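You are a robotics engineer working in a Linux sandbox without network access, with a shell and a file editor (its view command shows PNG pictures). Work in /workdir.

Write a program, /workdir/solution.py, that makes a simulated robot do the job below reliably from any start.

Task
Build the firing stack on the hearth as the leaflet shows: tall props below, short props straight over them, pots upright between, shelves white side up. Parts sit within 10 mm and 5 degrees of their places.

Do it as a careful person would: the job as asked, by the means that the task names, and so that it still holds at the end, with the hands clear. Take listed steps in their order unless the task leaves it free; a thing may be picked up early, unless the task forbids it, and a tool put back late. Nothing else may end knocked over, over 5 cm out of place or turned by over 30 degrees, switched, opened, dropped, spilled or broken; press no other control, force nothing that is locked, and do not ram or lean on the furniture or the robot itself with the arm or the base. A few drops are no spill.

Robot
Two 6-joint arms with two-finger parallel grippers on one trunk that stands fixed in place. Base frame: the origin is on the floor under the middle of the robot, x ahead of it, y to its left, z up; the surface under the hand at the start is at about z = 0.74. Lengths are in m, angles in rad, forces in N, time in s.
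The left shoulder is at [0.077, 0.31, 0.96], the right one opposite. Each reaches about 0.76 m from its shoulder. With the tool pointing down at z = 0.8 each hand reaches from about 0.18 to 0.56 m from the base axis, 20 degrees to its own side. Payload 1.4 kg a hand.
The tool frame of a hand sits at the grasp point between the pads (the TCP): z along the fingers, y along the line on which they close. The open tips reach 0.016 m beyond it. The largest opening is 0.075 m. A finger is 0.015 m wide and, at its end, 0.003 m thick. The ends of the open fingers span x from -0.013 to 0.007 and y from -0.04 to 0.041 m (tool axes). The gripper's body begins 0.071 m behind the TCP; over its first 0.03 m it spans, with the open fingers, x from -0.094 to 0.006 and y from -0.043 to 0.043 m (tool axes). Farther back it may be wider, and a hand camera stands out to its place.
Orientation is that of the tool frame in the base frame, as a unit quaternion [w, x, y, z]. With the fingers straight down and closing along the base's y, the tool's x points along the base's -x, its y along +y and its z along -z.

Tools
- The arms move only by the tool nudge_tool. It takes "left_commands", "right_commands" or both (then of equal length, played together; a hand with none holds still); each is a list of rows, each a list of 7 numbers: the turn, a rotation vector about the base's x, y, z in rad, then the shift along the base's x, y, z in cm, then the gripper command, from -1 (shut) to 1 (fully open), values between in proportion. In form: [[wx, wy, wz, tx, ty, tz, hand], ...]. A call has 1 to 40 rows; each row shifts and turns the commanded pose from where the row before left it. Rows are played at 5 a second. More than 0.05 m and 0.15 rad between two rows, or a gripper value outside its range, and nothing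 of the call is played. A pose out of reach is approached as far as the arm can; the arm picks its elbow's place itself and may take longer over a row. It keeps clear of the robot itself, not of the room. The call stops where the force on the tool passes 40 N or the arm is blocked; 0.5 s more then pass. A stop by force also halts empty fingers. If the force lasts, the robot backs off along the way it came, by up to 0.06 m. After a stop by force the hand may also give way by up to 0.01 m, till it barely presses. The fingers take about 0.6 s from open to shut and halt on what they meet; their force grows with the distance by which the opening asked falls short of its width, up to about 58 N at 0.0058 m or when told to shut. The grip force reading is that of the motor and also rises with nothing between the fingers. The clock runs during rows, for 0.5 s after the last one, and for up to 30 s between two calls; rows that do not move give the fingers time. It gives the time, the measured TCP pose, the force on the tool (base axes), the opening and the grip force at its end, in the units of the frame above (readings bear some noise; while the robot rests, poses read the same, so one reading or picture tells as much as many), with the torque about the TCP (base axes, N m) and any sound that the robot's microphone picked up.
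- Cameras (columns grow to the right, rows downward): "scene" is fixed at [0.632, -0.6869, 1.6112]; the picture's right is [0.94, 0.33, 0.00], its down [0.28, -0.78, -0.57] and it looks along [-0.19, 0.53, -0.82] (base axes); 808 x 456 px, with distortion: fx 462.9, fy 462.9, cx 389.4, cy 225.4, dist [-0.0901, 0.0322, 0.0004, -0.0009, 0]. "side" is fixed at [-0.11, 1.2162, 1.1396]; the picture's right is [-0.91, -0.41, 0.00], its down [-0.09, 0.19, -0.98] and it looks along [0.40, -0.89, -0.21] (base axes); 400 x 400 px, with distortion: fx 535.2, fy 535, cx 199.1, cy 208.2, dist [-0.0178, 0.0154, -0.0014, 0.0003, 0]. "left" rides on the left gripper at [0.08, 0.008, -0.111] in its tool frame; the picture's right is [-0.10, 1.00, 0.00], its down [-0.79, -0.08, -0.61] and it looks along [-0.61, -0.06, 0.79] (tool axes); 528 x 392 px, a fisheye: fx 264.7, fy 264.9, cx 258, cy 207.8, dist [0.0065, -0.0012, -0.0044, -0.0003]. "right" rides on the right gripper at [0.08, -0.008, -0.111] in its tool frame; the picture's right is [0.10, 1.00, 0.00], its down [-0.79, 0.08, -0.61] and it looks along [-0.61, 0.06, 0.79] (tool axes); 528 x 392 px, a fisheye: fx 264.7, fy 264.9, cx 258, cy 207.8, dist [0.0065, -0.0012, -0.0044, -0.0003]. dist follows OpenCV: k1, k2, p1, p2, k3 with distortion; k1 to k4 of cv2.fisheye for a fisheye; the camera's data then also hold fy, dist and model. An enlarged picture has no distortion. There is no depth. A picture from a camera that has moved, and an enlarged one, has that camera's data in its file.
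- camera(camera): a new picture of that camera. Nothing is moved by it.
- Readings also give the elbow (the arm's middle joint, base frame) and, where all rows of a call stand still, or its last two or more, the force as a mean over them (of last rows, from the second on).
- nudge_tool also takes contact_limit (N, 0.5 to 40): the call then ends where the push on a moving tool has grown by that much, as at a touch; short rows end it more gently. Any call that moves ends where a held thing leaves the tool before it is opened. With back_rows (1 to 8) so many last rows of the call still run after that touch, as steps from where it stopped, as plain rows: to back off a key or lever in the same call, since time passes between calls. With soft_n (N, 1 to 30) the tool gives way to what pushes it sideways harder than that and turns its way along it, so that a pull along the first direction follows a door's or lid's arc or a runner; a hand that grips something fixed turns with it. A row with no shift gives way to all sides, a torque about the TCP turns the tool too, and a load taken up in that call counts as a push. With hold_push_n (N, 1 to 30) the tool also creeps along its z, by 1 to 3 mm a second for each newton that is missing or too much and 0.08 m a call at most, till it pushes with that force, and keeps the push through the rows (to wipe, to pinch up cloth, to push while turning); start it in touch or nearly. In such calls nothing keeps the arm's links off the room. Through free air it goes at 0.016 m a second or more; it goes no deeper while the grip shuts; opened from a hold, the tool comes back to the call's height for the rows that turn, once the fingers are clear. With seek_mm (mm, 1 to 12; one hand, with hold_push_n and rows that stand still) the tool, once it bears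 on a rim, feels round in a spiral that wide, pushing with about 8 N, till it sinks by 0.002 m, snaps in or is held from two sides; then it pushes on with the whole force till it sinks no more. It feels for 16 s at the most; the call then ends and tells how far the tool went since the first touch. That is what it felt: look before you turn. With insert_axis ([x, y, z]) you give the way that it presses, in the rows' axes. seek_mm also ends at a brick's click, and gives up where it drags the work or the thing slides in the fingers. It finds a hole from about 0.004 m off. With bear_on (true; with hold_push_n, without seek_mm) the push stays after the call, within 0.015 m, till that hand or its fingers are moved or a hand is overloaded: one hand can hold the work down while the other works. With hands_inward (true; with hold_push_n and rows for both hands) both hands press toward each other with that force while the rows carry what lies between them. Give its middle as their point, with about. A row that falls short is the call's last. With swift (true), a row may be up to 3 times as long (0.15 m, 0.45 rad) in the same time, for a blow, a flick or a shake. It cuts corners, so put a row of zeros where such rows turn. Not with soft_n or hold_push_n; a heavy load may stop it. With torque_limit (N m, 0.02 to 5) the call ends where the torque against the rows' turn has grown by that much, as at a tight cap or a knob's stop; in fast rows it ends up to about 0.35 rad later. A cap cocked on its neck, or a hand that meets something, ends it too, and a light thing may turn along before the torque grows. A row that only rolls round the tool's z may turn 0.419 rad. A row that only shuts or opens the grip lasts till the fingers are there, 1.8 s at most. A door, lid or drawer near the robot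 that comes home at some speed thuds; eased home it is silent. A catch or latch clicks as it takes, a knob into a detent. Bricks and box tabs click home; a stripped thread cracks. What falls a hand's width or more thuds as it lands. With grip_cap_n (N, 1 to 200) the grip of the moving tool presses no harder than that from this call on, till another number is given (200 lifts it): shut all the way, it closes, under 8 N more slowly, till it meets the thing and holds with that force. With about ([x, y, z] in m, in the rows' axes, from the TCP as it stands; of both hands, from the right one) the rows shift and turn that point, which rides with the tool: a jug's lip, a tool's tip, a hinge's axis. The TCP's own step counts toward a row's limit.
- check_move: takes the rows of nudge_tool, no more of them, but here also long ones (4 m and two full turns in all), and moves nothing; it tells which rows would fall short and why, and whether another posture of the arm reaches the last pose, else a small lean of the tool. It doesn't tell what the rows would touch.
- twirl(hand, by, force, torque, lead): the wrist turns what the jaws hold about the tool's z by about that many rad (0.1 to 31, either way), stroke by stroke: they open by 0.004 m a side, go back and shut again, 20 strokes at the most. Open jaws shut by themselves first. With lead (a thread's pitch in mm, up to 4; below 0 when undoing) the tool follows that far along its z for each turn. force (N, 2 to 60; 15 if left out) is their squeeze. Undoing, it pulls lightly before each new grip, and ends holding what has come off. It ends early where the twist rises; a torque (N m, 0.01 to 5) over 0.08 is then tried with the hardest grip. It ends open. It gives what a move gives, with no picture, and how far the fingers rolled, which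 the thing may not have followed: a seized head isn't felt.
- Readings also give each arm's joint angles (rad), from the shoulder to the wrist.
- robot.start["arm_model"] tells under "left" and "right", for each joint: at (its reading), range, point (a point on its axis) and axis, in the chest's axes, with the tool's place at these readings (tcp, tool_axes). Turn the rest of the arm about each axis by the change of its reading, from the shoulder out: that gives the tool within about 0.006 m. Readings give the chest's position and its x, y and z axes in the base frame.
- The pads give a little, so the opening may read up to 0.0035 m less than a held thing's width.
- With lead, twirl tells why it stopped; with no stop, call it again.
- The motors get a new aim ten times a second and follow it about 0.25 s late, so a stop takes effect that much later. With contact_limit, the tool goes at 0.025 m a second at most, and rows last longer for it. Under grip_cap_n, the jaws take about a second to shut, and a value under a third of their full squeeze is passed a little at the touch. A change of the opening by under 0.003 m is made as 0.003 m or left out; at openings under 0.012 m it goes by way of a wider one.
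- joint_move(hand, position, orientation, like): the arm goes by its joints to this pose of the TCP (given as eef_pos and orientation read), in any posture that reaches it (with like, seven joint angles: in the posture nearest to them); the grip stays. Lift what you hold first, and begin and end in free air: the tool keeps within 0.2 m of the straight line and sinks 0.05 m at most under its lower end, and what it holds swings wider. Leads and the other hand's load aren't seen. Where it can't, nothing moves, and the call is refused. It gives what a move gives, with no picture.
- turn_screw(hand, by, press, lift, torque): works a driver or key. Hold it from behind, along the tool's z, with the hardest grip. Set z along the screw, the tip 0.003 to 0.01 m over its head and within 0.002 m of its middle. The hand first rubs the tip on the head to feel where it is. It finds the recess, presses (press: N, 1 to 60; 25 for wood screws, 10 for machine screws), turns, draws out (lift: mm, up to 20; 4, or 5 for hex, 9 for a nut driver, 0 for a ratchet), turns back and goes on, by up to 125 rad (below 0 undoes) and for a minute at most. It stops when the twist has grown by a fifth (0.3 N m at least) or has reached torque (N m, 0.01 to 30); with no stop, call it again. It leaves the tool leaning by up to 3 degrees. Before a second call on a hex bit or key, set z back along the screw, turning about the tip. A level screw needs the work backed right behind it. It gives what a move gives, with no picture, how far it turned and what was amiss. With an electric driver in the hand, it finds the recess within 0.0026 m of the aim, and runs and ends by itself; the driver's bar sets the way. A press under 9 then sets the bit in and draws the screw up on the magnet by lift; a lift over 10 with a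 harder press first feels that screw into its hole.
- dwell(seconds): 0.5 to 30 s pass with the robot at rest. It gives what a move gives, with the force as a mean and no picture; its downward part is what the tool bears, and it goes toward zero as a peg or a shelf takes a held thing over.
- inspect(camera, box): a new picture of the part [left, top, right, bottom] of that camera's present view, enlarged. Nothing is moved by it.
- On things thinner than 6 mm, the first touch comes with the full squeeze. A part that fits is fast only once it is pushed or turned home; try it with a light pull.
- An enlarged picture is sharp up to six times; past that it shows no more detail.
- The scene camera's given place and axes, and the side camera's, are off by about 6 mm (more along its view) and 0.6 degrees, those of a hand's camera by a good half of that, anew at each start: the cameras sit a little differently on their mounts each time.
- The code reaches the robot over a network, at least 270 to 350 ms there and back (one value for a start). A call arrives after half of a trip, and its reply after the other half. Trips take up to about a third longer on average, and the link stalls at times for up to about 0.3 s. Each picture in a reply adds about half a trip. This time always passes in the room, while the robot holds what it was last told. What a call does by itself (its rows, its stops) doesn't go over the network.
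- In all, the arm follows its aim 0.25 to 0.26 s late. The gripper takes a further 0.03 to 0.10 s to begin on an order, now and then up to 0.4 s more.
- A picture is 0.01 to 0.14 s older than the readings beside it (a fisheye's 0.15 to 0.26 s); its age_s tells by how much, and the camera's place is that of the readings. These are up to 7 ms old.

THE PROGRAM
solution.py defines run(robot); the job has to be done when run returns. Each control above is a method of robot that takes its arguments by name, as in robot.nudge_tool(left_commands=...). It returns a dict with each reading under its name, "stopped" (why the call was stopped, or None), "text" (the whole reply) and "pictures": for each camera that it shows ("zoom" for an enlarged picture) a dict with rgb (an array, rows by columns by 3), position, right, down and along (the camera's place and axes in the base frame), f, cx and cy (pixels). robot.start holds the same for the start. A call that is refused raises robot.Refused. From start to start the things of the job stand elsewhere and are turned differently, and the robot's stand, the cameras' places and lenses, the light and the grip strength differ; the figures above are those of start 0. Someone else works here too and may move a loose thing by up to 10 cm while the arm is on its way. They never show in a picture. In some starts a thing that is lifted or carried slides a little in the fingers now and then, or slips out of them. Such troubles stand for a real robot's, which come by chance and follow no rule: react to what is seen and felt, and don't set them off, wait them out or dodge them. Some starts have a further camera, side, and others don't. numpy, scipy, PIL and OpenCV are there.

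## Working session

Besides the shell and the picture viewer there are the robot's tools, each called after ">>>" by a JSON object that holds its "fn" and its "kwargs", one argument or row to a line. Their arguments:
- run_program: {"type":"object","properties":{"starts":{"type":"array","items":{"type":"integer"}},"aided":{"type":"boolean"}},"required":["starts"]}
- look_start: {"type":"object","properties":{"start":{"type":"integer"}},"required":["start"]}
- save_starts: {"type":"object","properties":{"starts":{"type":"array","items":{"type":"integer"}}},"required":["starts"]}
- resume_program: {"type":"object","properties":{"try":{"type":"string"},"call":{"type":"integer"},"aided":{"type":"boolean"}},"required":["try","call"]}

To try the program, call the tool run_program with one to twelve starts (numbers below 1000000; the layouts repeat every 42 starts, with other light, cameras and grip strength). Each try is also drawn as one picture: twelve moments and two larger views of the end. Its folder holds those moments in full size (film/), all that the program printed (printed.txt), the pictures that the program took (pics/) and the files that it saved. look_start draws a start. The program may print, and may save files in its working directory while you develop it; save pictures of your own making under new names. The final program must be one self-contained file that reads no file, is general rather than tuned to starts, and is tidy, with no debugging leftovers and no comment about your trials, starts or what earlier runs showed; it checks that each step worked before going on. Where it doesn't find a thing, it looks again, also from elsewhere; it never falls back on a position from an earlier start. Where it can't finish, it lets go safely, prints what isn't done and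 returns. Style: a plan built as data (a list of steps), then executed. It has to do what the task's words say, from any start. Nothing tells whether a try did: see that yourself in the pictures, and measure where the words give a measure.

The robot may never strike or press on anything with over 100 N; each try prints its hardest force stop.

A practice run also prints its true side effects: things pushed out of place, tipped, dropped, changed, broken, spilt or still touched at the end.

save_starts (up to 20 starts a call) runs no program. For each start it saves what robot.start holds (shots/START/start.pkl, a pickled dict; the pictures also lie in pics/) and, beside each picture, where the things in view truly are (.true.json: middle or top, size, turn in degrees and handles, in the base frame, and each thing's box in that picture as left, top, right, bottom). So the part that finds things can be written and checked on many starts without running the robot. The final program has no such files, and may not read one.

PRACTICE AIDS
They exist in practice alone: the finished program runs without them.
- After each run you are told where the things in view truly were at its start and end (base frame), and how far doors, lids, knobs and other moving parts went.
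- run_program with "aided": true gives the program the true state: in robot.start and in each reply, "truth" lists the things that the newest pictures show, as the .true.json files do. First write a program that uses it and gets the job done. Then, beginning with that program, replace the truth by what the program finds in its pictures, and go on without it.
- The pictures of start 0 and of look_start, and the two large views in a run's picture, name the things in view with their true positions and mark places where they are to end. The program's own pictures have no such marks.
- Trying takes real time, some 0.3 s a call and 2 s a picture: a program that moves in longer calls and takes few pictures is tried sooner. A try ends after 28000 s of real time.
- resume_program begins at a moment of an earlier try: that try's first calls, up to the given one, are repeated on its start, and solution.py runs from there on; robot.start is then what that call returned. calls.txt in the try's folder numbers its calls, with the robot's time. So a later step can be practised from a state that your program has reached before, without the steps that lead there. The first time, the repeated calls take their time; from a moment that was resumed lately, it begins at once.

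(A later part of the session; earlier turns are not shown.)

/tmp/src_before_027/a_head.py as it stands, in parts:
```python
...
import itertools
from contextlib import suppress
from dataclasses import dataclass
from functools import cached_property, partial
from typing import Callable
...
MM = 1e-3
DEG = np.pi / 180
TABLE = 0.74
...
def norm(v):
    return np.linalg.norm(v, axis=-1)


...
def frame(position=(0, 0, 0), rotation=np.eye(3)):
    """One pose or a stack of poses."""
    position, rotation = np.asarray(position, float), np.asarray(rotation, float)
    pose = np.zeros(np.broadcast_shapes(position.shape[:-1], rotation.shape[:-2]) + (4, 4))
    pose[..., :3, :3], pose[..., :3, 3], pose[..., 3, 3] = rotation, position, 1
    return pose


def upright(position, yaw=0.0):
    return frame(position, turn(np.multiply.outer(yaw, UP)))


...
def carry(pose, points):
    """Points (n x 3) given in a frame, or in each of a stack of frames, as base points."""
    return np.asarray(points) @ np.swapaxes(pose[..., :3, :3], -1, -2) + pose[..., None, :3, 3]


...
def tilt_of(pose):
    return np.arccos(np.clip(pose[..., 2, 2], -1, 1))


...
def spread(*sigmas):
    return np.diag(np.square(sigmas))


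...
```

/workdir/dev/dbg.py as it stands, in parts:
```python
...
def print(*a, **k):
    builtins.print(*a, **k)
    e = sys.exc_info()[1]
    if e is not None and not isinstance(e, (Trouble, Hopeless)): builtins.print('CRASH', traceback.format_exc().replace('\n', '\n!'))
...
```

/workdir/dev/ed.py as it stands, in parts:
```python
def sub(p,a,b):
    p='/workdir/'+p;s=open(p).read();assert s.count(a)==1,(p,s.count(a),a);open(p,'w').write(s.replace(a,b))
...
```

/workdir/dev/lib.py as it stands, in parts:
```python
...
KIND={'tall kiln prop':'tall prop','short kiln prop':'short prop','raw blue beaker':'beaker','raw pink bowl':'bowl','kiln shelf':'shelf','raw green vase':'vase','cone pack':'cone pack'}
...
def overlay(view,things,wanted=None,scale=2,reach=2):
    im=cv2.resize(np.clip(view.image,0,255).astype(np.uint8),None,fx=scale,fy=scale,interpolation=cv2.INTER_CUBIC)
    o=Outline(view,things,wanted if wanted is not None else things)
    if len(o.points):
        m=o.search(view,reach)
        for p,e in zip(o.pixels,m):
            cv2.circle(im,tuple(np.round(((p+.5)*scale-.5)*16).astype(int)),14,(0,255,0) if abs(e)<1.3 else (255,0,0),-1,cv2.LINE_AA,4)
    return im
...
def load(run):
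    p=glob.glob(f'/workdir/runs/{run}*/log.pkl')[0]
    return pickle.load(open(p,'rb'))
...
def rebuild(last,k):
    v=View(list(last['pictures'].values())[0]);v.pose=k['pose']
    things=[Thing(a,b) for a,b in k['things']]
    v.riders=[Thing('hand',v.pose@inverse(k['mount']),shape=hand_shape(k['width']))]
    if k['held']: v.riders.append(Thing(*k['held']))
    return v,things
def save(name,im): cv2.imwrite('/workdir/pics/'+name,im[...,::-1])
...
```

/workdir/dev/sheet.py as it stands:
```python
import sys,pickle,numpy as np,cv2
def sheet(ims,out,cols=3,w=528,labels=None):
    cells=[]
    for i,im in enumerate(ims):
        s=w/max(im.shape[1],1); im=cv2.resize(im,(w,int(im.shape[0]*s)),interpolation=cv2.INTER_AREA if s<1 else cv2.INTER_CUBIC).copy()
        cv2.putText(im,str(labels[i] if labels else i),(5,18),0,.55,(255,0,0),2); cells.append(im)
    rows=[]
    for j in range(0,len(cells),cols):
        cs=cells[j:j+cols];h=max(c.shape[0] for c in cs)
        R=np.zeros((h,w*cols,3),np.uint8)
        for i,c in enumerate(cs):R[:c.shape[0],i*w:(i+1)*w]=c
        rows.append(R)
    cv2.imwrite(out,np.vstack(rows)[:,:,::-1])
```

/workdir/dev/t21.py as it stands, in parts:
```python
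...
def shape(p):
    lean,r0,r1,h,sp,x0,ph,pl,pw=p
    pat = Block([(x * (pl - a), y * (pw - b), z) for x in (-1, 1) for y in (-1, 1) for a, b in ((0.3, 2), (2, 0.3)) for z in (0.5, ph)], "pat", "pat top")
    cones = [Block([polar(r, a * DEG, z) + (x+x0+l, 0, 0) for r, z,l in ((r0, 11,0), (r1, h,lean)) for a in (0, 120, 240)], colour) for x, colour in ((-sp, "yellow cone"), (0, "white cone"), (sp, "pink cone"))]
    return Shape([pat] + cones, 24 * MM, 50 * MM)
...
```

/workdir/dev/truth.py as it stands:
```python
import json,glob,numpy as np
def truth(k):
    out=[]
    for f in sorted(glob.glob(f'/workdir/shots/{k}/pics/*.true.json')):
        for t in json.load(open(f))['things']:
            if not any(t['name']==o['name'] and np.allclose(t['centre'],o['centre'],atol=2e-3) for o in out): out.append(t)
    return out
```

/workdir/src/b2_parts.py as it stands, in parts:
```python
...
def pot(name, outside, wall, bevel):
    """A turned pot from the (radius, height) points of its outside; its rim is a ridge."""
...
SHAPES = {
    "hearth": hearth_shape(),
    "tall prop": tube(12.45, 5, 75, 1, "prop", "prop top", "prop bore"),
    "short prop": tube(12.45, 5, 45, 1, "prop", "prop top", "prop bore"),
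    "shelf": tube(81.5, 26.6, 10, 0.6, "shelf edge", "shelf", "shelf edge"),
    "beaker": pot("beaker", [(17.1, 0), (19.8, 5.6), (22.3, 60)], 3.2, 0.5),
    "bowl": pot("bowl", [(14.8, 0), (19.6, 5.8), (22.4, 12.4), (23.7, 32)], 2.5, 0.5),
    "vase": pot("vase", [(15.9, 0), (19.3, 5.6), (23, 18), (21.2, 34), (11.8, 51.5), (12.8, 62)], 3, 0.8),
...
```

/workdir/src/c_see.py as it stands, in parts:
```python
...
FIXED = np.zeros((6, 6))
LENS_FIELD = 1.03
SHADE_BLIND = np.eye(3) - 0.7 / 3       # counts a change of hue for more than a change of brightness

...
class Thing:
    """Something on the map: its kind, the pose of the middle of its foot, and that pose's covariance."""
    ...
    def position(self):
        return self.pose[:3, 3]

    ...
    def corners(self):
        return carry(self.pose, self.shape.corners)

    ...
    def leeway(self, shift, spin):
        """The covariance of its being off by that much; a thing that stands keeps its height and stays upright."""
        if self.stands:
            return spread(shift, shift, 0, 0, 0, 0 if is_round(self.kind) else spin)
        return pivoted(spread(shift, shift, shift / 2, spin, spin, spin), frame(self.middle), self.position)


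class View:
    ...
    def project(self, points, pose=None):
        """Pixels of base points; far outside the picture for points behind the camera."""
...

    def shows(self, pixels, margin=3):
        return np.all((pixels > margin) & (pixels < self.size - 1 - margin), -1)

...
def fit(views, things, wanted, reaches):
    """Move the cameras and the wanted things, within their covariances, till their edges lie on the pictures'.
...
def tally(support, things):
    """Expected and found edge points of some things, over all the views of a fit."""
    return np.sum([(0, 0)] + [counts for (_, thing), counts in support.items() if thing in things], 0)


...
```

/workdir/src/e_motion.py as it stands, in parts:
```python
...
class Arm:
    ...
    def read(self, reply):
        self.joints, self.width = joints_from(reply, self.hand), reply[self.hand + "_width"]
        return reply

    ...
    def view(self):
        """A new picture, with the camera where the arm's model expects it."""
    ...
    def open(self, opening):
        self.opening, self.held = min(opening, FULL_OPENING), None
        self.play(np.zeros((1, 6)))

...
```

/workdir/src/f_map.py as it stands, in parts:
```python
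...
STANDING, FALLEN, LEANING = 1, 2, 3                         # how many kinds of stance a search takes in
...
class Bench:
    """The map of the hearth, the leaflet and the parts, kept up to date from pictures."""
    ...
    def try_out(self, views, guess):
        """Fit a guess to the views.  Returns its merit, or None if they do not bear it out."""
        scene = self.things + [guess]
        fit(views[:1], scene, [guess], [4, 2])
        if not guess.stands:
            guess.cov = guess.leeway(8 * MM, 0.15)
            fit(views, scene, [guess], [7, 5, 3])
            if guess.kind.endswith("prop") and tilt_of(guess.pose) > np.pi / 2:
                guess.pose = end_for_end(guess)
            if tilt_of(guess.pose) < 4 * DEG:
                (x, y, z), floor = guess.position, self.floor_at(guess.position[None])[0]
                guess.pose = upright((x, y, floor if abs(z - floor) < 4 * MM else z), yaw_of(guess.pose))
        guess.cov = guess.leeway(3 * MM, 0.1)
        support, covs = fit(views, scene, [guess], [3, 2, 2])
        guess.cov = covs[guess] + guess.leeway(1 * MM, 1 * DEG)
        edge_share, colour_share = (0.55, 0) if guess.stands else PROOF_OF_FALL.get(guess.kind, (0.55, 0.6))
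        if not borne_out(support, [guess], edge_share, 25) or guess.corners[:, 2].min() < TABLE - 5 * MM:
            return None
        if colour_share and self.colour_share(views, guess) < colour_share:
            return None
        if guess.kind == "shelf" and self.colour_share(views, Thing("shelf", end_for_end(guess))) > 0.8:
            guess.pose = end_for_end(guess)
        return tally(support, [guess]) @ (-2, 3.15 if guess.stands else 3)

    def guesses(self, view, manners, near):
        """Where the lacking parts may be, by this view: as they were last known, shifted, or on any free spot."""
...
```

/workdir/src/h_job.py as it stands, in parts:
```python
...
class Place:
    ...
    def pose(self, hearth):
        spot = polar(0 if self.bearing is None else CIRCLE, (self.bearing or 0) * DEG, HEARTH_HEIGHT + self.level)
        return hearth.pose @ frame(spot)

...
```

```bash
cd /workdir; for k in 56 61 60 59 64; do echo == $k; awk '/FORCED DROP/{p=1} p' runs/028_start$k/log.txt | grep -v "^   #\|^   look\|FOUND cpu [0-9]*$\|^   confirm\|^   load\|^DONE" | cut -c1-170 | uniq -c | head -48; done
```

```text
== 56
      1 FORCED DROP row 9
      1 set a bowl at 60 degrees, 85 mm over the hearth: the bowl is not in the left hand
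      1 SEARCH ['bowl'] cpu 70
      1 FOUND cpu 83 ('bowl', [446.0, 428.0, 754.0], 'err[ 1.5 -0.9 -1.5] tilt 179.3/180', '')
      1 TAKE bowl left pitch 37/37 tilt 0/0 cost 0.9 at [662.1 377.3 740. ] cpu 85
      1 PUT [570.7  44.6 865. ]
      1 TAKE bowl right pitch 42/42 tilt 0/0 cost 1.1 at [ 673.4 -469.   740. ] cpu 89
      1 PUT [570.6 -49.  865. ]
      1 FORCED DROP row 9
      1 set a bowl at 300 degrees, 85 mm over the hearth: the bowl is not in the right hand
      1 SEARCH ['bowl'] cpu 89
      1 FOUND cpu 105 ('bowl', [678.0, -451.0, 764.0], 'err[0.8 2.2 8.4] tilt 148.1/0', '')
      1 FORGET bowl [445.7 428.1 754.5] err[ 1.5 -0.9 -1.5] tilt 179.3/180
      1 set a bowl at 300 degrees, 85 mm over the hearth: no way was found to grasp the bowl
      1 SEARCH ['bowl'] cpu 107
      1 FOUND cpu 121 ('bowl', [446.0, 428.0, 755.0], 'err[ 1.5 -1.  -1.4] tilt 179.5/180', '')
      1 FORGET bowl [ 677.9 -451.2  764.4] err[0.8 2.2 8.4] tilt 148.1/0
      1 set a bowl at 300 degrees, 85 mm over the hearth: no way was found to grasp the bowl
      1 SEARCH ['bowl'] cpu 123
      1 FOUND cpu 140 ('bowl', [672.0, -454.0, 758.0], 'err[-4.9 -1.   1.7] tilt 83.4/0', '')
      1 TAKE bowl right pitch 43/40 tilt 83/86 cost 4.0 at [ 656.8 -458.4  755.9] cpu 142
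      1 PUT [382.3 136.6 761.5]
      1 FORGET bowl [395.8 152.2 762.6] err[ 5.  -1.8  6.6] tilt 86.0/0
      1 set a bowl at 300 degrees, 85 mm over the hearth: a bowl is not where it was
      1 SEARCH ['bowl'] cpu 143
      1 FOUND cpu 154 ('bowl', [391.0, 154.0, 756.0], 'err[ 0.5 -0.1  0. ] tilt 0.0/0', '')
      1 TAKE bowl right pitch 33/33 tilt 0/0 cost 0.8 at [391.4 154.  740. ] cpu 157
      1 PUT [570.6 -49.  865. ]
      1 FORGET bowl [444.7 429.3 755.1] err[ 0.6  0.4 -0.9] tilt 179.5/180
      1 set a bowl at 180 degrees, 85 mm over the hearth: no way was found to grasp the bowl
      1 SEARCH ['bowl'] cpu 161
      1 FOUND cpu 174 ('bowl', [446.0, 427.0, 755.0], 'err[ 1.5 -1.5 -0.8] tilt 178.9/180', '')
      1 FORGET bowl [445.7 427.4 755.2] err[ 1.5 -1.5 -0.8] tilt 178.9/180
      1 set a bowl at 180 degrees, 85 mm over the hearth: no way was found to grasp the bowl
      1 SEARCH ['bowl'] cpu 177
      1 FOUND cpu 191 ('bowl', [446.0, 427.0, 755.0], 'err[ 1.6 -1.9 -1.3] tilt 178.0/180', '')
      1 FORGET bowl [445.8 427.1 754.7] err[ 1.6 -1.9 -1.3] tilt 178.0/180
      1 set a bowl at 180 degrees, 85 mm over the hearth: no way was found to grasp the bowl
      1 SEARCH ['bowl'] cpu 195
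      1 FOUND cpu 209 ('bowl', [446.0, 427.0, 755.0], 'err[ 1.8 -1.5 -1.2] tilt 178.6/180', '')
      1 FORGET bowl [446.  427.5 754.8] err[ 1.8 -1.5 -1.2] tilt 178.6/180
      1 set a bowl at 180 degrees, 85 mm over the hearth: no way was found to grasp the bowl
      1 SEARCH ['bowl'] cpu 212
      1 FOUND cpu 229 ('bowl', [446.0, 427.0, 755.0], 'err[ 1.8 -1.6 -1.2] tilt 178.7/180', '')
      1 FORGET bowl [446.  427.3 754.8] err[ 1.8 -1.6 -1.2] tilt 178.7/180
      1 set a bowl at 180 degrees, 85 mm over the hearth: no way was found to grasp the bowl
      1 SEARCH ['bowl'] cpu 233
      1 FOUND cpu 249 ('bowl', [446.0, 427.0, 755.0], 'err[ 1.9 -1.6 -1.3] tilt 179.0/180', '')
== 61
      1 FORCED DROP row 8
      1 set a bowl at 300 degrees, 85 mm over the hearth: the bowl is not in the right hand
      1 SEARCH ['bowl'] cpu 98
      1 FOUND cpu 112 ('bowl', [646.0, 8.0, 756.0], 'err[-0.5  0.2  0. ] tilt 0.0/0', '')
      1 TAKE bowl right pitch 47/47 tilt 0/0 cost 6.5 at [645.7   7.6 740. ] cpu 113
      1 PUT [516.3   2.2 865. ]
      1 FORCED DROP row 9
      1 set a bowl at 300 degrees, 85 mm over the hearth: the bowl is not in the right hand
      1 SEARCH ['bowl'] cpu 113
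      1 FOUND cpu 140 ('bowl', [637.0, 13.0, 756.0], 'err[0.1 0.6 0. ] tilt 0.0/0', '')
      1 TAKE bowl left pitch 37/37 tilt 0/0 cost 1.0 at [527.3 413.  740. ] cpu 140
      1 PUT [516.3   2.2 865. ]
      1 FORCED DROP row 8
      1 set a bowl at 300 degrees, 85 mm over the hearth: the bowl is not in the left hand
      1 SEARCH ['bowl'] cpu 140
      1 FOUND cpu 155 ('bowl', [477.0, 389.0, 754.0], 'err[ 0.8 -0.4 -1.6] tilt 178.0/180', '')
      1 TAKE shelf right pitch 20/20 tilt 0/0 cost 2.8 at [ 546.6 -202.5  754. ] cpu 160
      1 PUT [ 338.7 -161.3  740. ]
      1 TAKE bowl right pitch 56/56 tilt 0/0 cost 7.6 at [637.4  12.9 740. ] cpu 163
      1 FORGET bowl [636.8  14.1 756. ] err[-0.3  1.7  0. ] tilt 0.0/0
      1 set a bowl at 300 degrees, 85 mm over the hearth: the fingers were held up on their way round the bowl
      1 SEARCH ['bowl'] cpu 163
      1 FOUND cpu 175 ('bowl', [637.0, 13.0, 756.0], 'err[-0.   0.2  0. ] tilt 0.0/0', '')
      1 TAKE bowl right pitch 56/56 tilt 0/0 cost 12.5 at [637.1  12.6 740. ] cpu 177
      1 PUT [516.3   2.2 865. ]
      1 FORGET bowl [476.9 389.9 754.8] err[ 1.   0.3 -1.2] tilt 178.5/180
      1 set a bowl at 180 degrees, 85 mm over the hearth: no way was found to grasp the bowl
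      1 SEARCH ['bowl'] cpu 181
      1 FOUND cpu 194 ('bowl', [477.0, 389.0, 754.0], 'err[ 0.8 -0.3 -2.1] tilt 178.9/180', '')
      1 FORGET bowl [476.7 389.3 753.9] err[ 0.8 -0.3 -2.1] tilt 178.9/180
      1 set a bowl at 180 degrees, 85 mm over the hearth: no way was found to grasp the bowl
      1 SEARCH ['bowl'] cpu 197
      1 FOUND cpu 212 ('bowl', [477.0, 389.0, 754.0], 'err[ 0.9 -0.3 -2. ] tilt 178.1/180', '')
      1 FORGET bowl [476.8 389.3 754. ] err[ 0.9 -0.3 -2. ] tilt 178.1/180
      1 set a bowl at 180 degrees, 85 mm over the hearth: no way was found to grasp the bowl
      1 SEARCH ['bowl'] cpu 215
      1 FOUND cpu 231 ('bowl', [477.0, 389.0, 754.0], 'err[ 0.8 -0.2 -1.8] tilt 177.9/180', '')
      1 FORGET bowl [476.7 389.3 754.2] err[ 0.8 -0.2 -1.8] tilt 177.9/180
      1 set a bowl at 180 degrees, 85 mm over the hearth: no way was found to grasp the bowl
      1 SEARCH ['bowl'] cpu 235
      1 FOUND cpu 252 ('bowl', [477.0, 389.0, 754.0], 'err[ 0.6 -0.2 -1.9] tilt 178.5/180', '')
      1 FORGET bowl [476.5 389.4 754.1] err[ 0.6 -0.2 -1.9] tilt 178.5/180
      1 set a bowl at 180 degrees, 85 mm over the hearth: no way was found to grasp the bowl
      1 SEARCH ['bowl'] cpu 255
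      1 FOUND cpu 271 ('bowl', [477.0, 389.0, 753.0], 'err[ 0.8 -0.1 -2.5] tilt 179.6/180', '')
      1 FORGET bowl [476.7 389.5 753.5] err[ 0.8 -0.1 -2.5] tilt 179.6/180
      1 set a bowl at 180 degrees, 85 mm over the hearth: no way was found to grasp the bowl
      1 SEARCH ['bowl'] cpu 275
== 60
      1 FORCED DROP row 8
      1 set a bowl at 60 degrees, 85 mm over the hearth: the bowl is not in the left hand
      1 SEARCH ['bowl'] cpu 82
      1 FOUND cpu 96 ('bowl', [639.0, 329.0, 754.0], 'err[ 1.  -0.8 -1.5] tilt 1.4/0', '')
      1 TAKE bowl left pitch 29/28 tilt 1/0 cost 0.6 at [639.5 328.4 738.5] cpu 96
      1 PUT [465.   91.5 865. ]
      1 FORCED DROP row 8
      1 set a bowl at 60 degrees, 85 mm over the hearth: the bowl is not in the left hand
      1 SEARCH ['bowl'] cpu 97
      1 FOUND cpu 110 ('bowl', [637.0, 325.0, 754.0], 'err[ 0.5 -1.4 -1.5] tilt 1.6/0', '')
      1 TAKE bowl left pitch 30/28 tilt 2/0 cost 0.6 at [637.1 324.7 738.5] cpu 110
      1 PUT [465.   91.5 865. ]
      1 TAKE bowl right pitch 28/28 tilt 0/0 cost 0.5 at [ 376.7 -125.1  740. ] cpu 114
      1 PUT [465.3  -2.1 865. ]
      1 TAKE bowl left pitch 28/28 tilt 0/0 cost 0.7 at [614.4 452.  740. ] cpu 117
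      1 FORGET bowl [613.8 451.8 756. ] err[-33.9  52.6  -0. ] tilt 0.0/0
      1 set a bowl at 180 degrees, 85 mm over the hearth: the bowl is not seen where it should be
      1 SEARCH ['bowl'] cpu 118
      1 FOUND cpu 132 ('bowl', [646.0, 399.0, 766.0], 'err[-2.3 -0.   9.5] tilt 153.1/0', '')
      1 FORGET bowl [645.6 399.3 765.5] err[-2.3 -0.   9.5] tilt 153.1/0
      1 set a bowl at 180 degrees, 85 mm over the hearth: no way was found to grasp the bowl
      1 SEARCH ['bowl'] cpu 133
      1 FOUND cpu 146 ('bowl', [645.0, 398.0, 766.0], 'err[-2.5 -0.9  9.8] tilt 158.8/0', '')
      1 FORGET bowl [645.4 398.4 765.8] err[-2.5 -0.9  9.8] tilt 158.8/0
      1 set a bowl at 180 degrees, 85 mm over the hearth: no way was found to grasp the bowl
      1 SEARCH ['bowl'] cpu 149
      1 FOUND cpu 162 ('bowl', [644.0, 399.0, 764.0], 'err[-3.7 -0.7  7.8] tilt 143.5/0', '')
      1 FORGET bowl [644.2 398.6 763.8] err[-3.7 -0.7  7.8] tilt 143.5/0
      1 set a bowl at 180 degrees, 85 mm over the hearth: no way was found to grasp the bowl
      1 SEARCH ['bowl'] cpu 163
      1 FOUND cpu 175 ('bowl', [646.0, 397.0, 756.0], 'err[-2.4 -2.6  0. ] tilt 0.0/0', '')
      1 TAKE bowl left pitch 28/28 tilt 0/0 cost 0.8 at [645.5 396.7 740. ] cpu 176
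      1 PUT [384.2  44.4 865. ]
      1 TAKE shelf right pitch 28/28 tilt 0/0 cost 1.5 at [ 530.1 -151.5  754. ] cpu 180
      1 PUT [438.2  44.6 910. ]
      1 TAKE cone pack left pitch 20/20 tilt 0/0 cost 1.1 at [443.4 522.5 740. ] cpu 182
      1 PUT [438.   98.6 920. ]
      1 FORCED DROP row 9
      1 set a cone pack at 90 degrees, 140 mm over the hearth: the cone pack is not in the left hand
      1 SEARCH ['cone pack'] cpu 183
      1 FOUND cpu 206 ('cone pack', [447.0, 539.0, 750.0], 'err[ 0.1  0.3 -0.3] tilt 87.7/90 yaw 12/12.0', '')
      1 TAKE cone pack left pitch -18/-20 tilt 88/90 cost 7.0 at [452.6 514.5 748.7] cpu 210
      1 PUT [288.2 279.6 749.7]
      1 TAKE cone pack right pitch 49/45 tilt 94/90 cost 6.7 at [286.4 282.2 751.6] cpu 216
      1 PUT [ 373.2 -225.4  749.7]
      1 TAKE cone pack right pitch 51/-38 tilt 89/0 cost 1.9 at [ 377.4 -226.1  748.8] cpu 221
      1 PUT [ 288.2 -255.4  740. ]
      1 TAKE cone pack left pitch 28/28 tilt 0/0 cost 2.4 at [ 287.1 -255.5  740. ] cpu 224
== 59
      1 FORCED DROP row 9
      1 set a bowl at 60 degrees, 85 mm over the hearth: the bowl is not in the left hand
      1 SEARCH ['bowl'] cpu 80
      1 FOUND cpu 95 ('bowl', [494.0, 380.0, 763.0], 'err[-2.8 -1.9  3.3] tilt 167.3/59', '')
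      1 TAKE bowl left pitch -32/50 tilt 167/86 cost 4.1 at [493.2 383.2 778.9] cpu 96
      1 set a bowl at 60 degrees, 85 mm over the hearth: the fingers closed to 30 mm on the bowl
      1 SEARCH ['bowl'] cpu 97
      1 FOUND cpu 112 ('bowl', [490.0, 379.0, 760.0], 'err[-0.3 -2.3 -0.5] tilt 83.9/85', '')
      1 TAKE bowl left pitch 47/-38 tilt 84/0 cost 0.6 at [504.2 385.6 758.8] cpu 113
      1 PUT [344.3 163.7 740. ]
      1 TAKE bowl left pitch 33/33 tilt 0/0 cost 0.7 at [367.  366.8 740. ] cpu 116
      1 PUT [521.3   0.5 865. ]
      1 TAKE bowl right pitch 28/28 tilt 0/0 cost 0.6 at [344.3 160.7 740. ] cpu 119
      1 PUT [521.4 -93.  865. ]
      1 TAKE bowl right pitch 20/20 tilt 0/0 cost 0.5 at [ 475.3 -572.1  740. ] cpu 122
      1 PUT [440.3 -46.3 865. ]
      1 TAKE shelf left pitch 33/33 tilt 0/0 cost 1.7 at [538.8 148.9 754. ] cpu 126
      1 PUT [494.3 -46.3 910. ]
      1 TAKE cone pack left pitch 37/37 tilt 0/0 cost 3.6 at [664.2 349.1 740. ] cpu 132
      1 PUT [344.3 103.7 740. ]
      1 FORCED DROP row 9
      1 set a cone pack at 90 degrees, 140 mm over the hearth: the cone pack is not in the left hand
      1 SEARCH ['cone pack'] cpu 132
      1 FOUND cpu 153 ('cone pack', [654.0, 343.0, 765.0], 'err[ 2.2 -0.9 -0. ] tilt 0.0/0 yaw -146/-145.0', '')
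      1 TAKE cone pack left pitch 33/33 tilt 0/0 cost 3.4 at [654.1 343.1 740. ] cpu 157
      1 PUT [344.3 103.7 740. ]
      1 FORCED DROP row 8
      1 set a cone pack at 90 degrees, 140 mm over the hearth: the cone pack is not in the left hand
      1 SEARCH ['cone pack'] cpu 157
      1 FOUND cpu 181 ('cone pack', [645.0, 307.0, 765.0], 'err[ 2.5 -1.4  0. ] tilt 0.0/0 yaw -147/-145.0', '')
      1 TAKE cone pack left pitch 33/33 tilt 0/0 cost 3.3 at [645.4 307.5 740. ] cpu 186
      1 PUT [344.3 103.7 740. ]
      1 TAKE cone pack right pitch 33/33 tilt 0/0 cost 1.7 at [344.5 101.7 740. ] cpu 188
      1 PUT [494.3   7.7 920. ]
      1 TAKE vase right pitch 20/20 tilt 0/0 cost 0.4 at [ 411.9 -449.1  740. ] cpu 191
      1 PUT [ 494.4 -100.3  920. ]
      1 The firing stack is built.
      1 END calls 679 pics 195 filled 16 cpu 194
== 64
      1 FORCED DROP row 9
      1 set a bowl at 60 degrees, 85 mm over the hearth: the bowl is not in the left hand
      1 SEARCH ['bowl'] cpu 68
      1 FOUND cpu 83 ('bowl', [699.0, 356.0, 756.0], 'err[-0.4 -0.6  0. ] tilt 0.0/0', '')
      1 TAKE bowl left pitch 47/47 tilt 0/0 cost 1.5 at [699.5 355.7 740. ] cpu 84
      1 PUT [520.2  93.5 865. ]
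      1 FORCED DROP row 7
      1 set a bowl at 60 degrees, 85 mm over the hearth: the bowl is not in the left hand
      1 SEARCH ['bowl'] cpu 84
      1 FOUND cpu 99 ('bowl', [678.0, 339.0, 765.0], 'err[-5.9 -4.8  4.6] tilt 125.7/57', '')
      1 TAKE bowl left pitch 28/28 tilt 0/0 cost 0.5 at [372.9 404.6 740. ] cpu 100
      1 PUT [520.2  93.5 865. ]
      1 FORCED DROP row 7
      1 set a bowl at 60 degrees, 85 mm over the hearth: the bowl is not in the left hand
      1 SEARCH ['bowl'] cpu 100
      1 FOUND cpu 114 ('bowl', [305.0, 371.0, 755.0], 'err[-0.2  0.7 -0.8] tilt 170.0/180', '')
      1 TAKE bowl left pitch -35/50 tilt 170/86 cost 4.0 at [302.1 371.9 771. ] cpu 115
      1 PUT [ 332.3 -242.2  761.5]
      1 FORGET bowl [ 343.8 -258.1  762.6] err[ 25.6 -23.3   6.6] tilt 86.0/0
      1 set a bowl at 60 degrees, 85 mm over the hearth: a bowl is not where it was
      1 SEARCH ['bowl'] cpu 117
      1 FOUND cpu 131 ('bowl', [319.0, -234.0, 756.0], 'err[1.3 0.9 0. ] tilt 0.0/0', '')
      1 TAKE bowl left pitch 28/28 tilt 0/0 cost 0.7 at [ 319.3 -234.1  740. ] cpu 132
      1 PUT [520.2  93.5 865. ]
      1 TAKE bowl right pitch 33/33 tilt 0/0 cost 0.6 at [ 557.3 -419.6  740. ] cpu 135
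      1 FORGET bowl [ 557.4 -419.2  756. ] err[-20.2  65.8   0. ] tilt 0.0/0
      1 set a bowl at 300 degrees, 85 mm over the hearth: the bowl is not seen where it should be
      1 SEARCH ['bowl'] cpu 135
      1 FOUND cpu 150 ('bowl', [579.0, -481.0, 756.0], 'err[0.8 3.6 0. ] tilt 0.0/0', '')
      1 TAKE bowl right pitch 33/33 tilt 0/0 cost 0.6 at [ 578.9 -481.2  740. ] cpu 151
      1 PUT [521.  -0. 865.]
      1 FORGET bowl [678.2 340.8 765.6] err[-5.8 -3.3  5.6] tilt 127.2/57
      1 set a bowl at 180 degrees, 85 mm over the hearth: no way was found to grasp the bowl
      1 SEARCH ['bowl'] cpu 154
      1 FOUND cpu 168 ('bowl', [682.0, 340.0, 763.0], 'err[-2.3 -3.7  2.5] tilt 55.9/57', '')
      1 TAKE bowl left pitch 46/-10 tilt 56/0 cost 0.7 at [691.8 349.1 753.6] cpu 169
      1 PUT [343.6 376.5 740. ]
      1 TAKE bowl left pitch 20/20 tilt 0/0 cost 0.5 at [341.8 375.2 740. ] cpu 171
      1 PUT [439.6  46.  865. ]
      1 TAKE shelf right pitch 33/33 tilt 0/0 cost 1.7 at [ 509.4 -177.5  754. ] cpu 176
      1 PUT [493.6  46.5 910. ]
      1 TAKE cone pack left pitch 20/20 tilt 0/0 cost 1.2 at [321.6 217.  740. ] cpu 179
      1 PUT [493.1 100.5 920. ]
      1 TAKE vase right pitch 28/28 tilt 0/0 cost 0.6 at [ 651.9 -241.3  740. ] cpu 182
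      1 PUT [494.   -7.5 920. ]
      1 The firing stack is built.
      1 END calls 756 pics 205 filled 16 cpu 185
```

```bash
cd /workdir/dev && cat > t69.py <<'E'
from lib import *
import gc
cases=[];rng=np.random.default_rng(0);ns={}
for f in sorted(glob.glob('/workdir/runs/0[12]*/log.pkl'),reverse=True):
    d=os.path.dirname(f)
    if not os.path.exists(d+'/log.txt') or 'SEARCH' not in open(d+'/log.txt').read(): continue
    s,L=pickle.load(open(f,'rb'))
    groups=[];cam=None;views=[]
    for n,k,r in L:
        if n=='camera': cam=r
        if n=='view': views.append((cam,k))
        if n=='discover':
            g=views[-k['n']:]
            if not groups or groups[-1][-1][1] is not g[-1][1]: groups.append(g)
    cnt={}
    for g in groups:
        seen={};packed=None
        for c,k in g:
            for o in c.get('truth') or []:
                if o['name'] in KIND: seen.setdefault((o['name'],tuple(np.round(o['centre'],2))),[]).append(o)
        V=[rebuild(c,k)[0] for c,k in g]
        for key,os_ in seen.items():
            o=os_[0];kind=KIND[o['name']]
            ok=sum(bool(v.shows(v.project([o['centre']]),40)[0] and norm(v.pose[:3,3]-o['centre'])<.36) for v in V)
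            known=any(kd==kind and norm(Thing(kd,p).middle-o['centre'])<.03 for kd,p in g[-1][1]['things'])
            if ok<2 or o['centre'][2]<.7 or kind=='shelf' or len(os_)<2: continue
            if o['tilt']>20:
                if known or cnt.get(key,0)>=(3 if kind in('bowl','cone pack') else 1): continue
            elif known:
                if cnt.get(key,0)>=1 or o['centre'][2]>.79 or ns.get(kind,0)>=(14 if kind=='bowl' else 6) or ok<3 or sum(k_[0]==key[0] for k_ in cnt)>=1: continue
                ns[kind]=ns.get(kind,0)+1
            elif cnt.get(key,0)>=(4 if kind=='bowl' else 1): continue
            cnt[key]=cnt.get(key,0)+1
            packed=packed or [({'pictures':c['pictures']},k) for c,k in g]
            cases.append((os.path.basename(d),o,packed))
    del s,L,groups,views;gc.collect()
pickle.dump(cases,open('/tmp/mixed.pkl','wb'));print(len(cases))
import collections
print(sorted(collections.Counter((KIND[o['name']],int(round(o['tilt'],-1))) for _,o,_ in cases).items()))
E
python3 t69.py
cat > t70.py <<'E'
from lib import *
C=pickle.load(open('/tmp/mixed.pkl','rb'))
def hearth_shift(things):
    H=[t for t in things if t.kind=='hearth'][0]
    G=np.array([round(H.position[0]/.05+.2)*.05-.01,round(H.position[1]/.05)*.05,TABLE])
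    return H.pose@frame(-G)
def setup(i):
    run,o,g=C[i];kind=KIND[o['name']]
    V=[rebuild(c,k) for c,k in g];views=[v for v,_ in V];things=V[-1][1]
    m=carry(hearth_shift(things),[o['centre']])[0]
    things=[t for t in things if not(t.kind==kind and norm(t.middle-m)<.03)]
    b=Bench();b.things=things;b.hearth=[t for t in things if t.kind=='hearth'][0]
    return run,o,kind,views,b,m
if __name__=='__main__':
    out={}
    for i in range(int(sys.argv[1]),len(C),2):
        run,o,kind,views,b,m=setup(i);b.lacking=lambda:[kind];res=[]
        for n,first in enumerate(views):
            vs=[first]+[v for v in views if v is not first]
            for q in b.guesses(first,LEANING,m+(0.03,0.02,0)):
                p0=q.pose;r=b.try_out(vs,q)
                if r is not None: res.append((n,p0,q.pose,r,tally(fit(vs,b.things+[q],[q],[2])[0],[q])))
            if res and (n or kind!='bowl'): break
        out[i]=res
        best=max(res,key=lambda r:(-r[0],r[3]),default=None)
        print(i,run,kind,o['tilt'],*([f'v{best[0]} err {norm(Thing(kind,best[2]).middle-m)*1e3:.1f} tilt {tilt_of(best[2])/DEG:.0f}',best[4]] if best else ['NONE']),flush=True)
        pickle.dump(out,open(f'/tmp/guesses{sys.argv[1]}.pkl','wb'))
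E
export OMP_NUM_THREADS=1 OPENBLAS_NUM_THREADS=1; (python3 t70.py 0 > /tmp/a0.out & python3 t70.py 1 > /tmp/a1.out; wait); sort -n /tmp/a0.out /tmp/a1.out > /tmp/mixed0.out; wc -l /tmp/mixed0.out
```

```text
139
[(('beaker', 0), 18), (('beaker', 90), 12), (('bowl', 0), 39), (('bowl', 60), 3), (('bowl', 80), 1), (('bowl', 180), 7), (('cone pack', 0), 10), (('cone pack', 90), 2), (('short prop', 0), 12), (('short prop', 90), 4), (('tall prop', 0), 12), (('tall prop', 90), 3), (('vase', 0), 13), (('vase', 100), 3)]
Still running in the background as job /tmp/bash_jobs.1000/3a48b16d5212 (pid 9360).
```

```bash
cd /workdir/dev && cat > t71.py <<'E'
from t70 import *
G={};[G.update(pickle.load(open(f'/tmp/guesses{k}.pkl','rb'))) for k in (0,1)]
def right(kind,pose,o,m): return norm(Thing(kind,pose).middle-m)<.009 and min(abs(tilt_of(pose)/DEG-o['tilt']),999 if not kind.endswith('prop') else abs(180-tilt_of(pose)/DEG-o['tilt']))<13
if __name__=='__main__':
  for i in sorted(G):
    run,o,kind,views,b,m=setup(i)
    R=[r for r in G[i] if r[0]==min(x[0] for x in G[i])]
    good=[r for r in R if right(kind,r[2],o,m)];bad=[r for r in R if not right(kind,r[2],o,m)]
    f=lambda r:f'{r[3]:.0f} t{tilt_of(r[2])/DEG:.0f} e{norm(Thing(kind,r[2]).middle-m)*1e3:.0f} {r[4][1]}/{r[4][0]}={r[4][1]/max(r[4][0],1):.2f} z{(Thing(kind,r[2]).corners[:,2].min()-TABLE)*1e3:.0f}'
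    g=max(good,key=lambda r:r[3],default=None);bad.sort(key=lambda r:-r[3])
    st=[r for r in good if tilt_of(r[2])<1e-4]
    if not g or bad and bad[0][3]>g[3]-25 or (o['tilt']<1 and tilt_of(g[2])>1e-4): print(i,run[:11],kind,o['tilt'],'|',f(g) if g else 'none', ('S '+f(max(st,key=lambda r:r[3]))) if st and g and tilt_of(g[2])>1e-4 else '','|',' ; '.join(map(f,bad[:3])))
E
python3 t71.py
```

```text
1 028_start64 bowl 57 | -7 t57 e3 158/249=0.63 z-1  | 0 t126 e9 75/124=0.60 z-4 ; -9 t151 e6 81/133=0.61 z-1 ; -15 t175 e7 86/137=0.63 z6
7 028_start61 bowl 0 | 85 t0 e1 153/200=0.77 z0  | 65 t131 e10 88/102=0.86 z-3 ; 59 t77 e5 87/100=0.87 z-3 ; 52 t137 e9 82/97=0.85 z-3
8 028_start61 bowl 0 | 65 t0 e0 128/172=0.74 z0  | 68 t75 e8 78/85=0.92 z-0 ; 65 t75 e8 77/85=0.91 z-0 ; 58 t75 e8 82/93=0.88 z-0
12 028_start60 bowl 0 | 142 t2 e2 228/268=0.85 z-2 S 115 t0 e1 206/267=0.77 z-0 | 64 t142 e8 108/127=0.85 z-3 ; 41 t134 e10 96/129=0.74 z-3 ; 33 t154 e12 95/126=0.75 z3
13 028_start60 bowl 0 | 144 t2 e2 224/268=0.84 z-2 S 127 t0 e1 210/269=0.78 z-0 | 59 t149 e10 103/128=0.80 z-0 ; 55 t132 e9 101/128=0.79 z-4 ; 53 t139 e9 106/128=0.83 z-4
14 028_start60 bowl 0 | 15 t0 e2 174/265=0.66 z-0  | 37 t154 e10 95/126=0.75 z1 ; 37 t131 e10 95/124=0.77 z-3 ; 30 t151 e9 94/124=0.76 z0
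15 028_start60 bowl 0 | -4 t0 e3 168/262=0.64 z-0  | 26 t159 e10 88/122=0.72 z3 ; 26 t148 e8 90/122=0.74 z-3 ; 21 t144 e8 92/124=0.74 z-3
16 028_start60 bowl 0 | none  | 31 t143 e8 91/121=0.75 z-3 ; 20 t133 e10 90/123=0.73 z-4 ; 18 t151 e9 90/128=0.70 z-0
17 028_start60 bowl 0 | 62 t0 e4 191/273=0.70 z-0  | 41 t135 e9 95/119=0.80 z-4 ; 29 t144 e6 93/126=0.74 z-5 ; 12 t158 e10 92/135=0.68 z2
28 028_start56 bowl 0 | -19 t0 e2 172/271=0.63 z-0  | 4 t148 e9 81/117=0.69 z-1 ; -11 t151 e9 86/128=0.67 z-0
30 028_start56 bowl 0 | none  | -25 t84 e5 85/145=0.59 z-5 ; -25 t146 e8 77/129=0.60 z-4
34 028_start55 vase 0 | -8 t0 e2 103/168=0.61 z0  | 7 t100 e20 75/109=0.69 z-4 ; 7 t100 e20 75/109=0.69 z-4
60 025_start51 vase 0 | -25 t0 e1 131/217=0.60 z0  | -37 t75 e12 85/145=0.59 z1 ; -44 t79 e12 84/144=0.58 z1
89 020_start28 bowl 0 | 27 t0 e2 158/234=0.68 z-0  | 34 t152 e9 84/109=0.77 z-1 ; 33 t156 e10 85/115=0.74 z2 ; 20 t149 e10 86/118=0.73 z1
94 020_start25 bowl 0 | 128 t6 e1 160/179=0.89 z-2 S 85 t0 e1 140/181=0.77 z0 | 13 t130 e9 50/66=0.76 z-4 ; 1 t171 e8 54/82=0.66 z-2 ; -9 t97 e6 52/81=0.64 z-4
129 017_start17 beaker 0 | none  | 
130 017_start17 tall prop 0 | none  | 
131 017_start17 short prop 0 | none  | 
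132 017_start17 tall prop 0 | none  | 
```

```bash
cd /workdir/dev && cat > t72.py <<'E'
from t70 import *
P=[(14.8, 0), (19.6, 5.8), (22.4, 12.4), (23.7, 32)]
S={'old':pot("bowl", [(14.3, 0), (22.5, 12.4), (23.9, 32)], 3, 1.1),'new':SHAPES['bowl'],'3/1.1':pot('bowl',P,3,1.1),'3/.8':pot('bowl',P,3,.8),'2.7/.8':pot('bowl',P,2.7,.8)}
A=[];ims=[]
for i,(run,o,g) in enumerate(C):
    if 'bowl' not in o['name'] or o['tilt']>1: continue
    run,o,kind,views,b,m=setup(i);row=[]
    for n,s in S.items():
        t=Thing(kind,upright([*m[:2],TABLE]),shape=s);t.cov=t.leeway(3*MM,0)
        e,f=tally(fit(views,b.things+[t],[t],[4,3,2])[0],[t]);row.append(f/e)
        if n=='new' and i in(16,30):
            for v in views[:2]:
                im=overlay(v,b.things+[t],[t],scale=5);raw=cv2.resize(np.clip(v.image,0,255).astype(np.uint8),None,fx=5,fy=5,interpolation=cv2.INTER_CUBIC)
                cc=(v.project([t.middle])[0]*5).astype(int);cc=np.clip(cc,160,np.array(im.shape[1::-1])-160)
                ims.append(np.vstack([x[cc[1]-160:cc[1]+160,cc[0]-160:cc[0]+160] for x in (raw,im)]))
    A.append(row)
    if min(row)<.68: print(i,run,np.round(row,2))
print(list(S));print(np.percentile(A,[0,10,50],axis=0).round(2))
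save('ov.png',np.hstack(ims))
E
python3 t72.py
```

```text
14 028_start60 [0.68 0.65 0.7  0.67 0.67]
15 028_start60 [0.65 0.65 0.66 0.65 0.64]
16 028_start60 [0.64 0.59 0.64 0.64 0.61]
17 028_start60 [0.67 0.7  0.7  0.67 0.7 ]
28 028_start56 [0.61 0.65 0.66 0.66 0.62]
30 028_start56 [0.53 0.52 0.55 0.55 0.53]
['old', 'new', '3/1.1', '3/.8', '2.7/.8']
[[0.53 0.52 0.55 0.55 0.53]
 [0.67 0.65 0.69 0.67 0.66]
 [0.86 0.82 0.87 0.88 0.85]]
```

View /workdir/pics/ov.png

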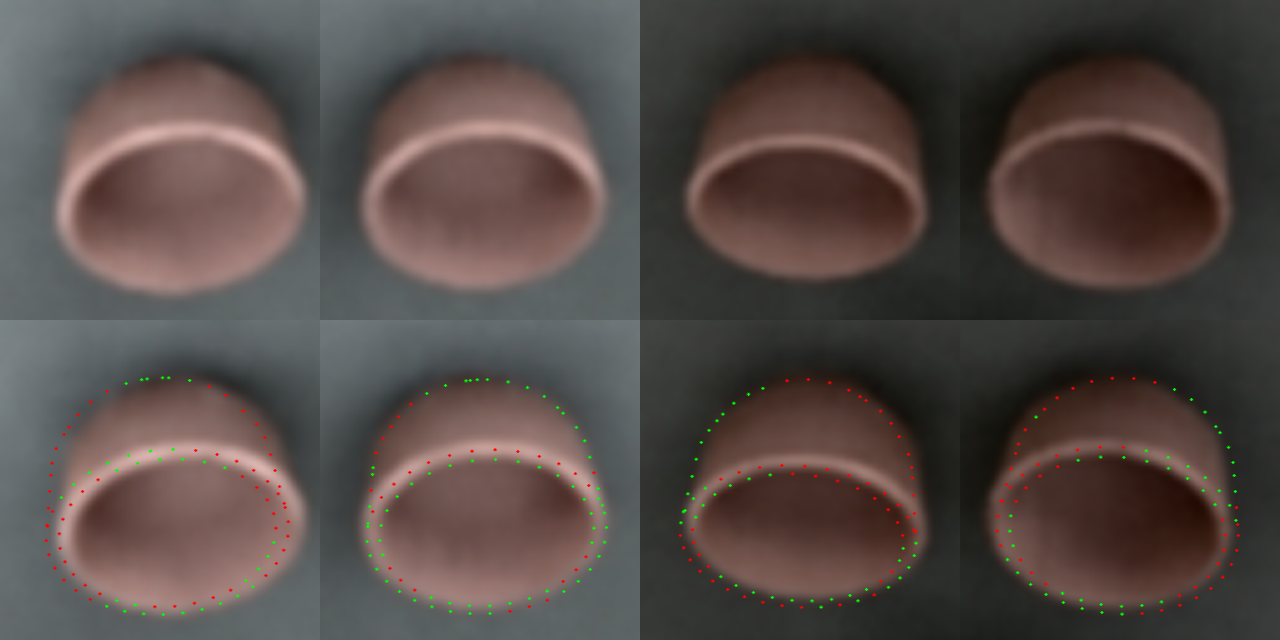

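```bash
cd /workdir && python3 - <<'E'
import sys; sys.path.insert(0,'dev')
from ed import sub
sub('src/b2_parts.py','(23.7, 32)], 2.5, 0.5)','(23.7, 32)], 3, 0.9)')
sub('src/a_head.py','from contextlib import suppress\n','from contextlib import suppress\nfrom copy import copy\n')
sub('src/c_see.py','''    def shows(self, pixels, margin=3):''','''    def loosened(self):
        """A copy whose camera a fit may shift a little."""
        twin = copy(self)
        twin.cov, twin.riders = spread(*[LOOSE[0] * MM] * 3, 0, 0, 0), [copy(rider) for rider in self.riders]
        return twin

    def shows(self, pixels, margin=3):''')
sub('src/c_see.py','LENS_FIELD = 1.03','LENS_FIELD = 1.03\nLOOSE = [1.0]')
sub('src/f_map.py','''        scene = self.things + [guess]
        fit(views[:1], scene, [guess], [4, 2])
        if not guess.stands:
            guess.cov = guess.leeway(8 * MM, 0.15)
            fit(views, scene, [guess], [7, 5, 3])
''','''        scene = self.things + [guess]
        fit(views[:1], scene, [guess], [4, 2])
        views = [view.loosened() for view in views]
        if not guess.stands:
            guess.cov = guess.leeway(8 * MM, 0.15)
            fit(views, scene, [guess], [7, 5, 3, 2])
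            views = [view.loosened() for view in VIEWS0]
''')
sub('src/f_map.py','''        scene = self.things + [guess]
        fit(views[:1]''','''        scene = self.things + [guess]; VIEWS0 = views
        fit(views[:1]''')
sub('src/f_map.py','''        support, covs = fit(views, scene, [guess], [3, 2, 2])
        guess.cov =''','''        support, covs = fit(views, scene, [guess], [4, 3, 2]); guess.support = tally(support, [guess])
        guess.cov =''')
E
cd dev; cat > t73.py <<'E'
from t70 import *
part=int(sys.argv[1]);f=f'/tmp/seeds{part}.pkl';seeds=pickle.load(open(f,'rb')) if os.path.exists(f) else {}
LOOSE[0]=float(sys.argv[2]);out={}
for i in range(part,len(C),2):
    run,o,kind,views,b,m=setup(i);b.lacking=lambda:[kind];res=[]
    if run=='017_start17' and o['tilt']<1: continue
    if i not in seeds: seeds[i]=[(q.pose,q.cov) for q in b.guesses(views[0],LEANING,m+(0.03,0.02,0))];pickle.dump(seeds,open(f,'wb'))
    for p,c in seeds[i]:
        q=Thing(kind,p,c);r=b.try_out(views,q)
        if r is not None: res.append((0,p,q.pose,r,q.support))
    out[i]=res
pickle.dump(out,open(f'/tmp/g_{sys.argv[2]}_{part}.pkl','wb'))
E
export OMP_NUM_THREADS=1 OPENBLAS_NUM_THREADS=1; for l in 1.0 0.3; do (python3 t73.py 0 $l & python3 t73.py 1 $l; wait); done
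```

```text
Still running in the background as job /tmp/bash_jobs.1000/9889a487043f (pid 9675).
```

```bash
cd /workdir/dev && cat > t74.py <<'E'
from t70 import *
def right(kind,pose,o,m): return norm(Thing(kind,pose).middle-m)<.008 and min(abs(tilt_of(pose)/DEG-o['tilt']),999 if not kind.endswith('prop') else abs(180-tilt_of(pose)/DEG-o['tilt']))<13
M={i:setup(i) for i in range(len(C))};M={i:(x[0],x[1],x[2],x[5]) for i,x in M.items()}
for name in sys.argv[1:]:
    G={};[G.update(pickle.load(open(f'/tmp/{name}{k}.pkl','rb'))) for k in (0,1)]
    for a in (2,1.5,1):
        wrong=[];none=[];marg=[];sh=[];fs=[];tilted=0
        for i in sorted(G):
            run,o,kind,m=M[i]
            if run=='017_start17' and o['tilt']<1: continue
            R=[(r[4]@(-a,3.15 if tilt_of(r[2])<1e-4 else 3),right(kind,r[2],o,m),r) for r in G[i] if r[0]==0]
            g=max([r for r in R if r[1]],key=lambda r:r[0],default=None);b=max([r for r in R if not r[1]],key=lambda r:r[0],default=None)
            if not g: none.append((i,kind,o['tilt'],b and (round(tilt_of(b[2][2])/DEG),round(norm(Thing(kind,b[2][2]).middle-m)*1e3))));continue
            sh.append(g[2][4][1]/g[2][4][0]);tilted+=o['tilt']<1 and tilt_of(g[2][2])>1e-4
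            if b:
                marg.append((round(g[0]-b[0]),i));fs.append(b[2][4][1]/b[2][4][0])
        print(name,a,'none',none if a==2 else '','tilted',tilted,'margins',sorted(marg)[:7],'share',np.percentile(sh,[0,5,50]).round(2),'false',len(fs),np.percentile(fs,[50,90]).round(2))
E
python3 t74.py guesses g_0.3_ g_1.0_
```

```text
guesses 2 none [(8, 'bowl', 0, None), (16, 'bowl', 0, (143, 8)), (30, 'bowl', 0, (146, 8))] tilted 3 margins [(-23, 15), (-19, 14), (-19, 34), (-9, 28), (-4, 89), (-2, 1), (9, 17)] share [0.53 0.62 0.88] false 50 [0.78 0.86]
guesses 1.5 none  tilted 3 margins [(11, 34), (46, 15), (50, 60), (52, 1), (52, 14), (58, 89), (68, 28)] share [0.53 0.62 0.88] false 50 [0.78 0.86]
guesses 1 none  tilted 3 margins [(40, 34), (62, 137), (86, 60), (90, 91), (101, 89), (102, 7), (107, 1)] share [0.53 0.62 0.88] false 50 [0.74 0.85]
g_0.3_ 2 none [(8, 'bowl', 0, None), (21, 'bowl', 59, (167, 5))] tilted 3 margins [(-20, 34), (-6, 5), (1, 16), (8, 60), (40, 14), (40, 28), (42, 17)] share [0.61 0.7  0.9 ] false 56 [0.8  0.88]
g_0.3_ 1.5 none  tilted 3 margins [(10, 34), (42, 60), (52, 5), (71, 16), (76, 91), (92, 134), (94, 137)] share [0.61 0.7  0.9 ] false 56 [0.79 0.87]
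g_0.3_ 1 none  tilted 3 margins [(40, 34), (66, 137), (77, 60), (82, 91), (111, 5), (113, 134), (119, 7)] share [0.61 0.7  0.9 ] false 56 [0.76 0.87]
g_1.0_ 2 none [(8, 'bowl', 0, None), (21, 'bowl', 59, (164, 7))] tilted 2 margins [(-21, 34), (-14, 5), (18, 60), (44, 92), (58, 91), (60, 1), (63, 7)] share [0.61 0.74 0.91] false 54 [0.82 0.89]
g_1.0_ 1.5 none  tilted 2 margins [(8, 34), (46, 5), (54, 60), (65, 91), (75, 134), (98, 92), (102, 137)] share [0.61 0.74 0.91] false 54 [0.82 0.88]
g_1.0_ 1 none  tilted 2 margins [(36, 34), (72, 91), (73, 137), (76, 134), (89, 60), (105, 74), (107, 5)] share [0.61 0.74 0.91] false 54 [0.77 0.88]
```

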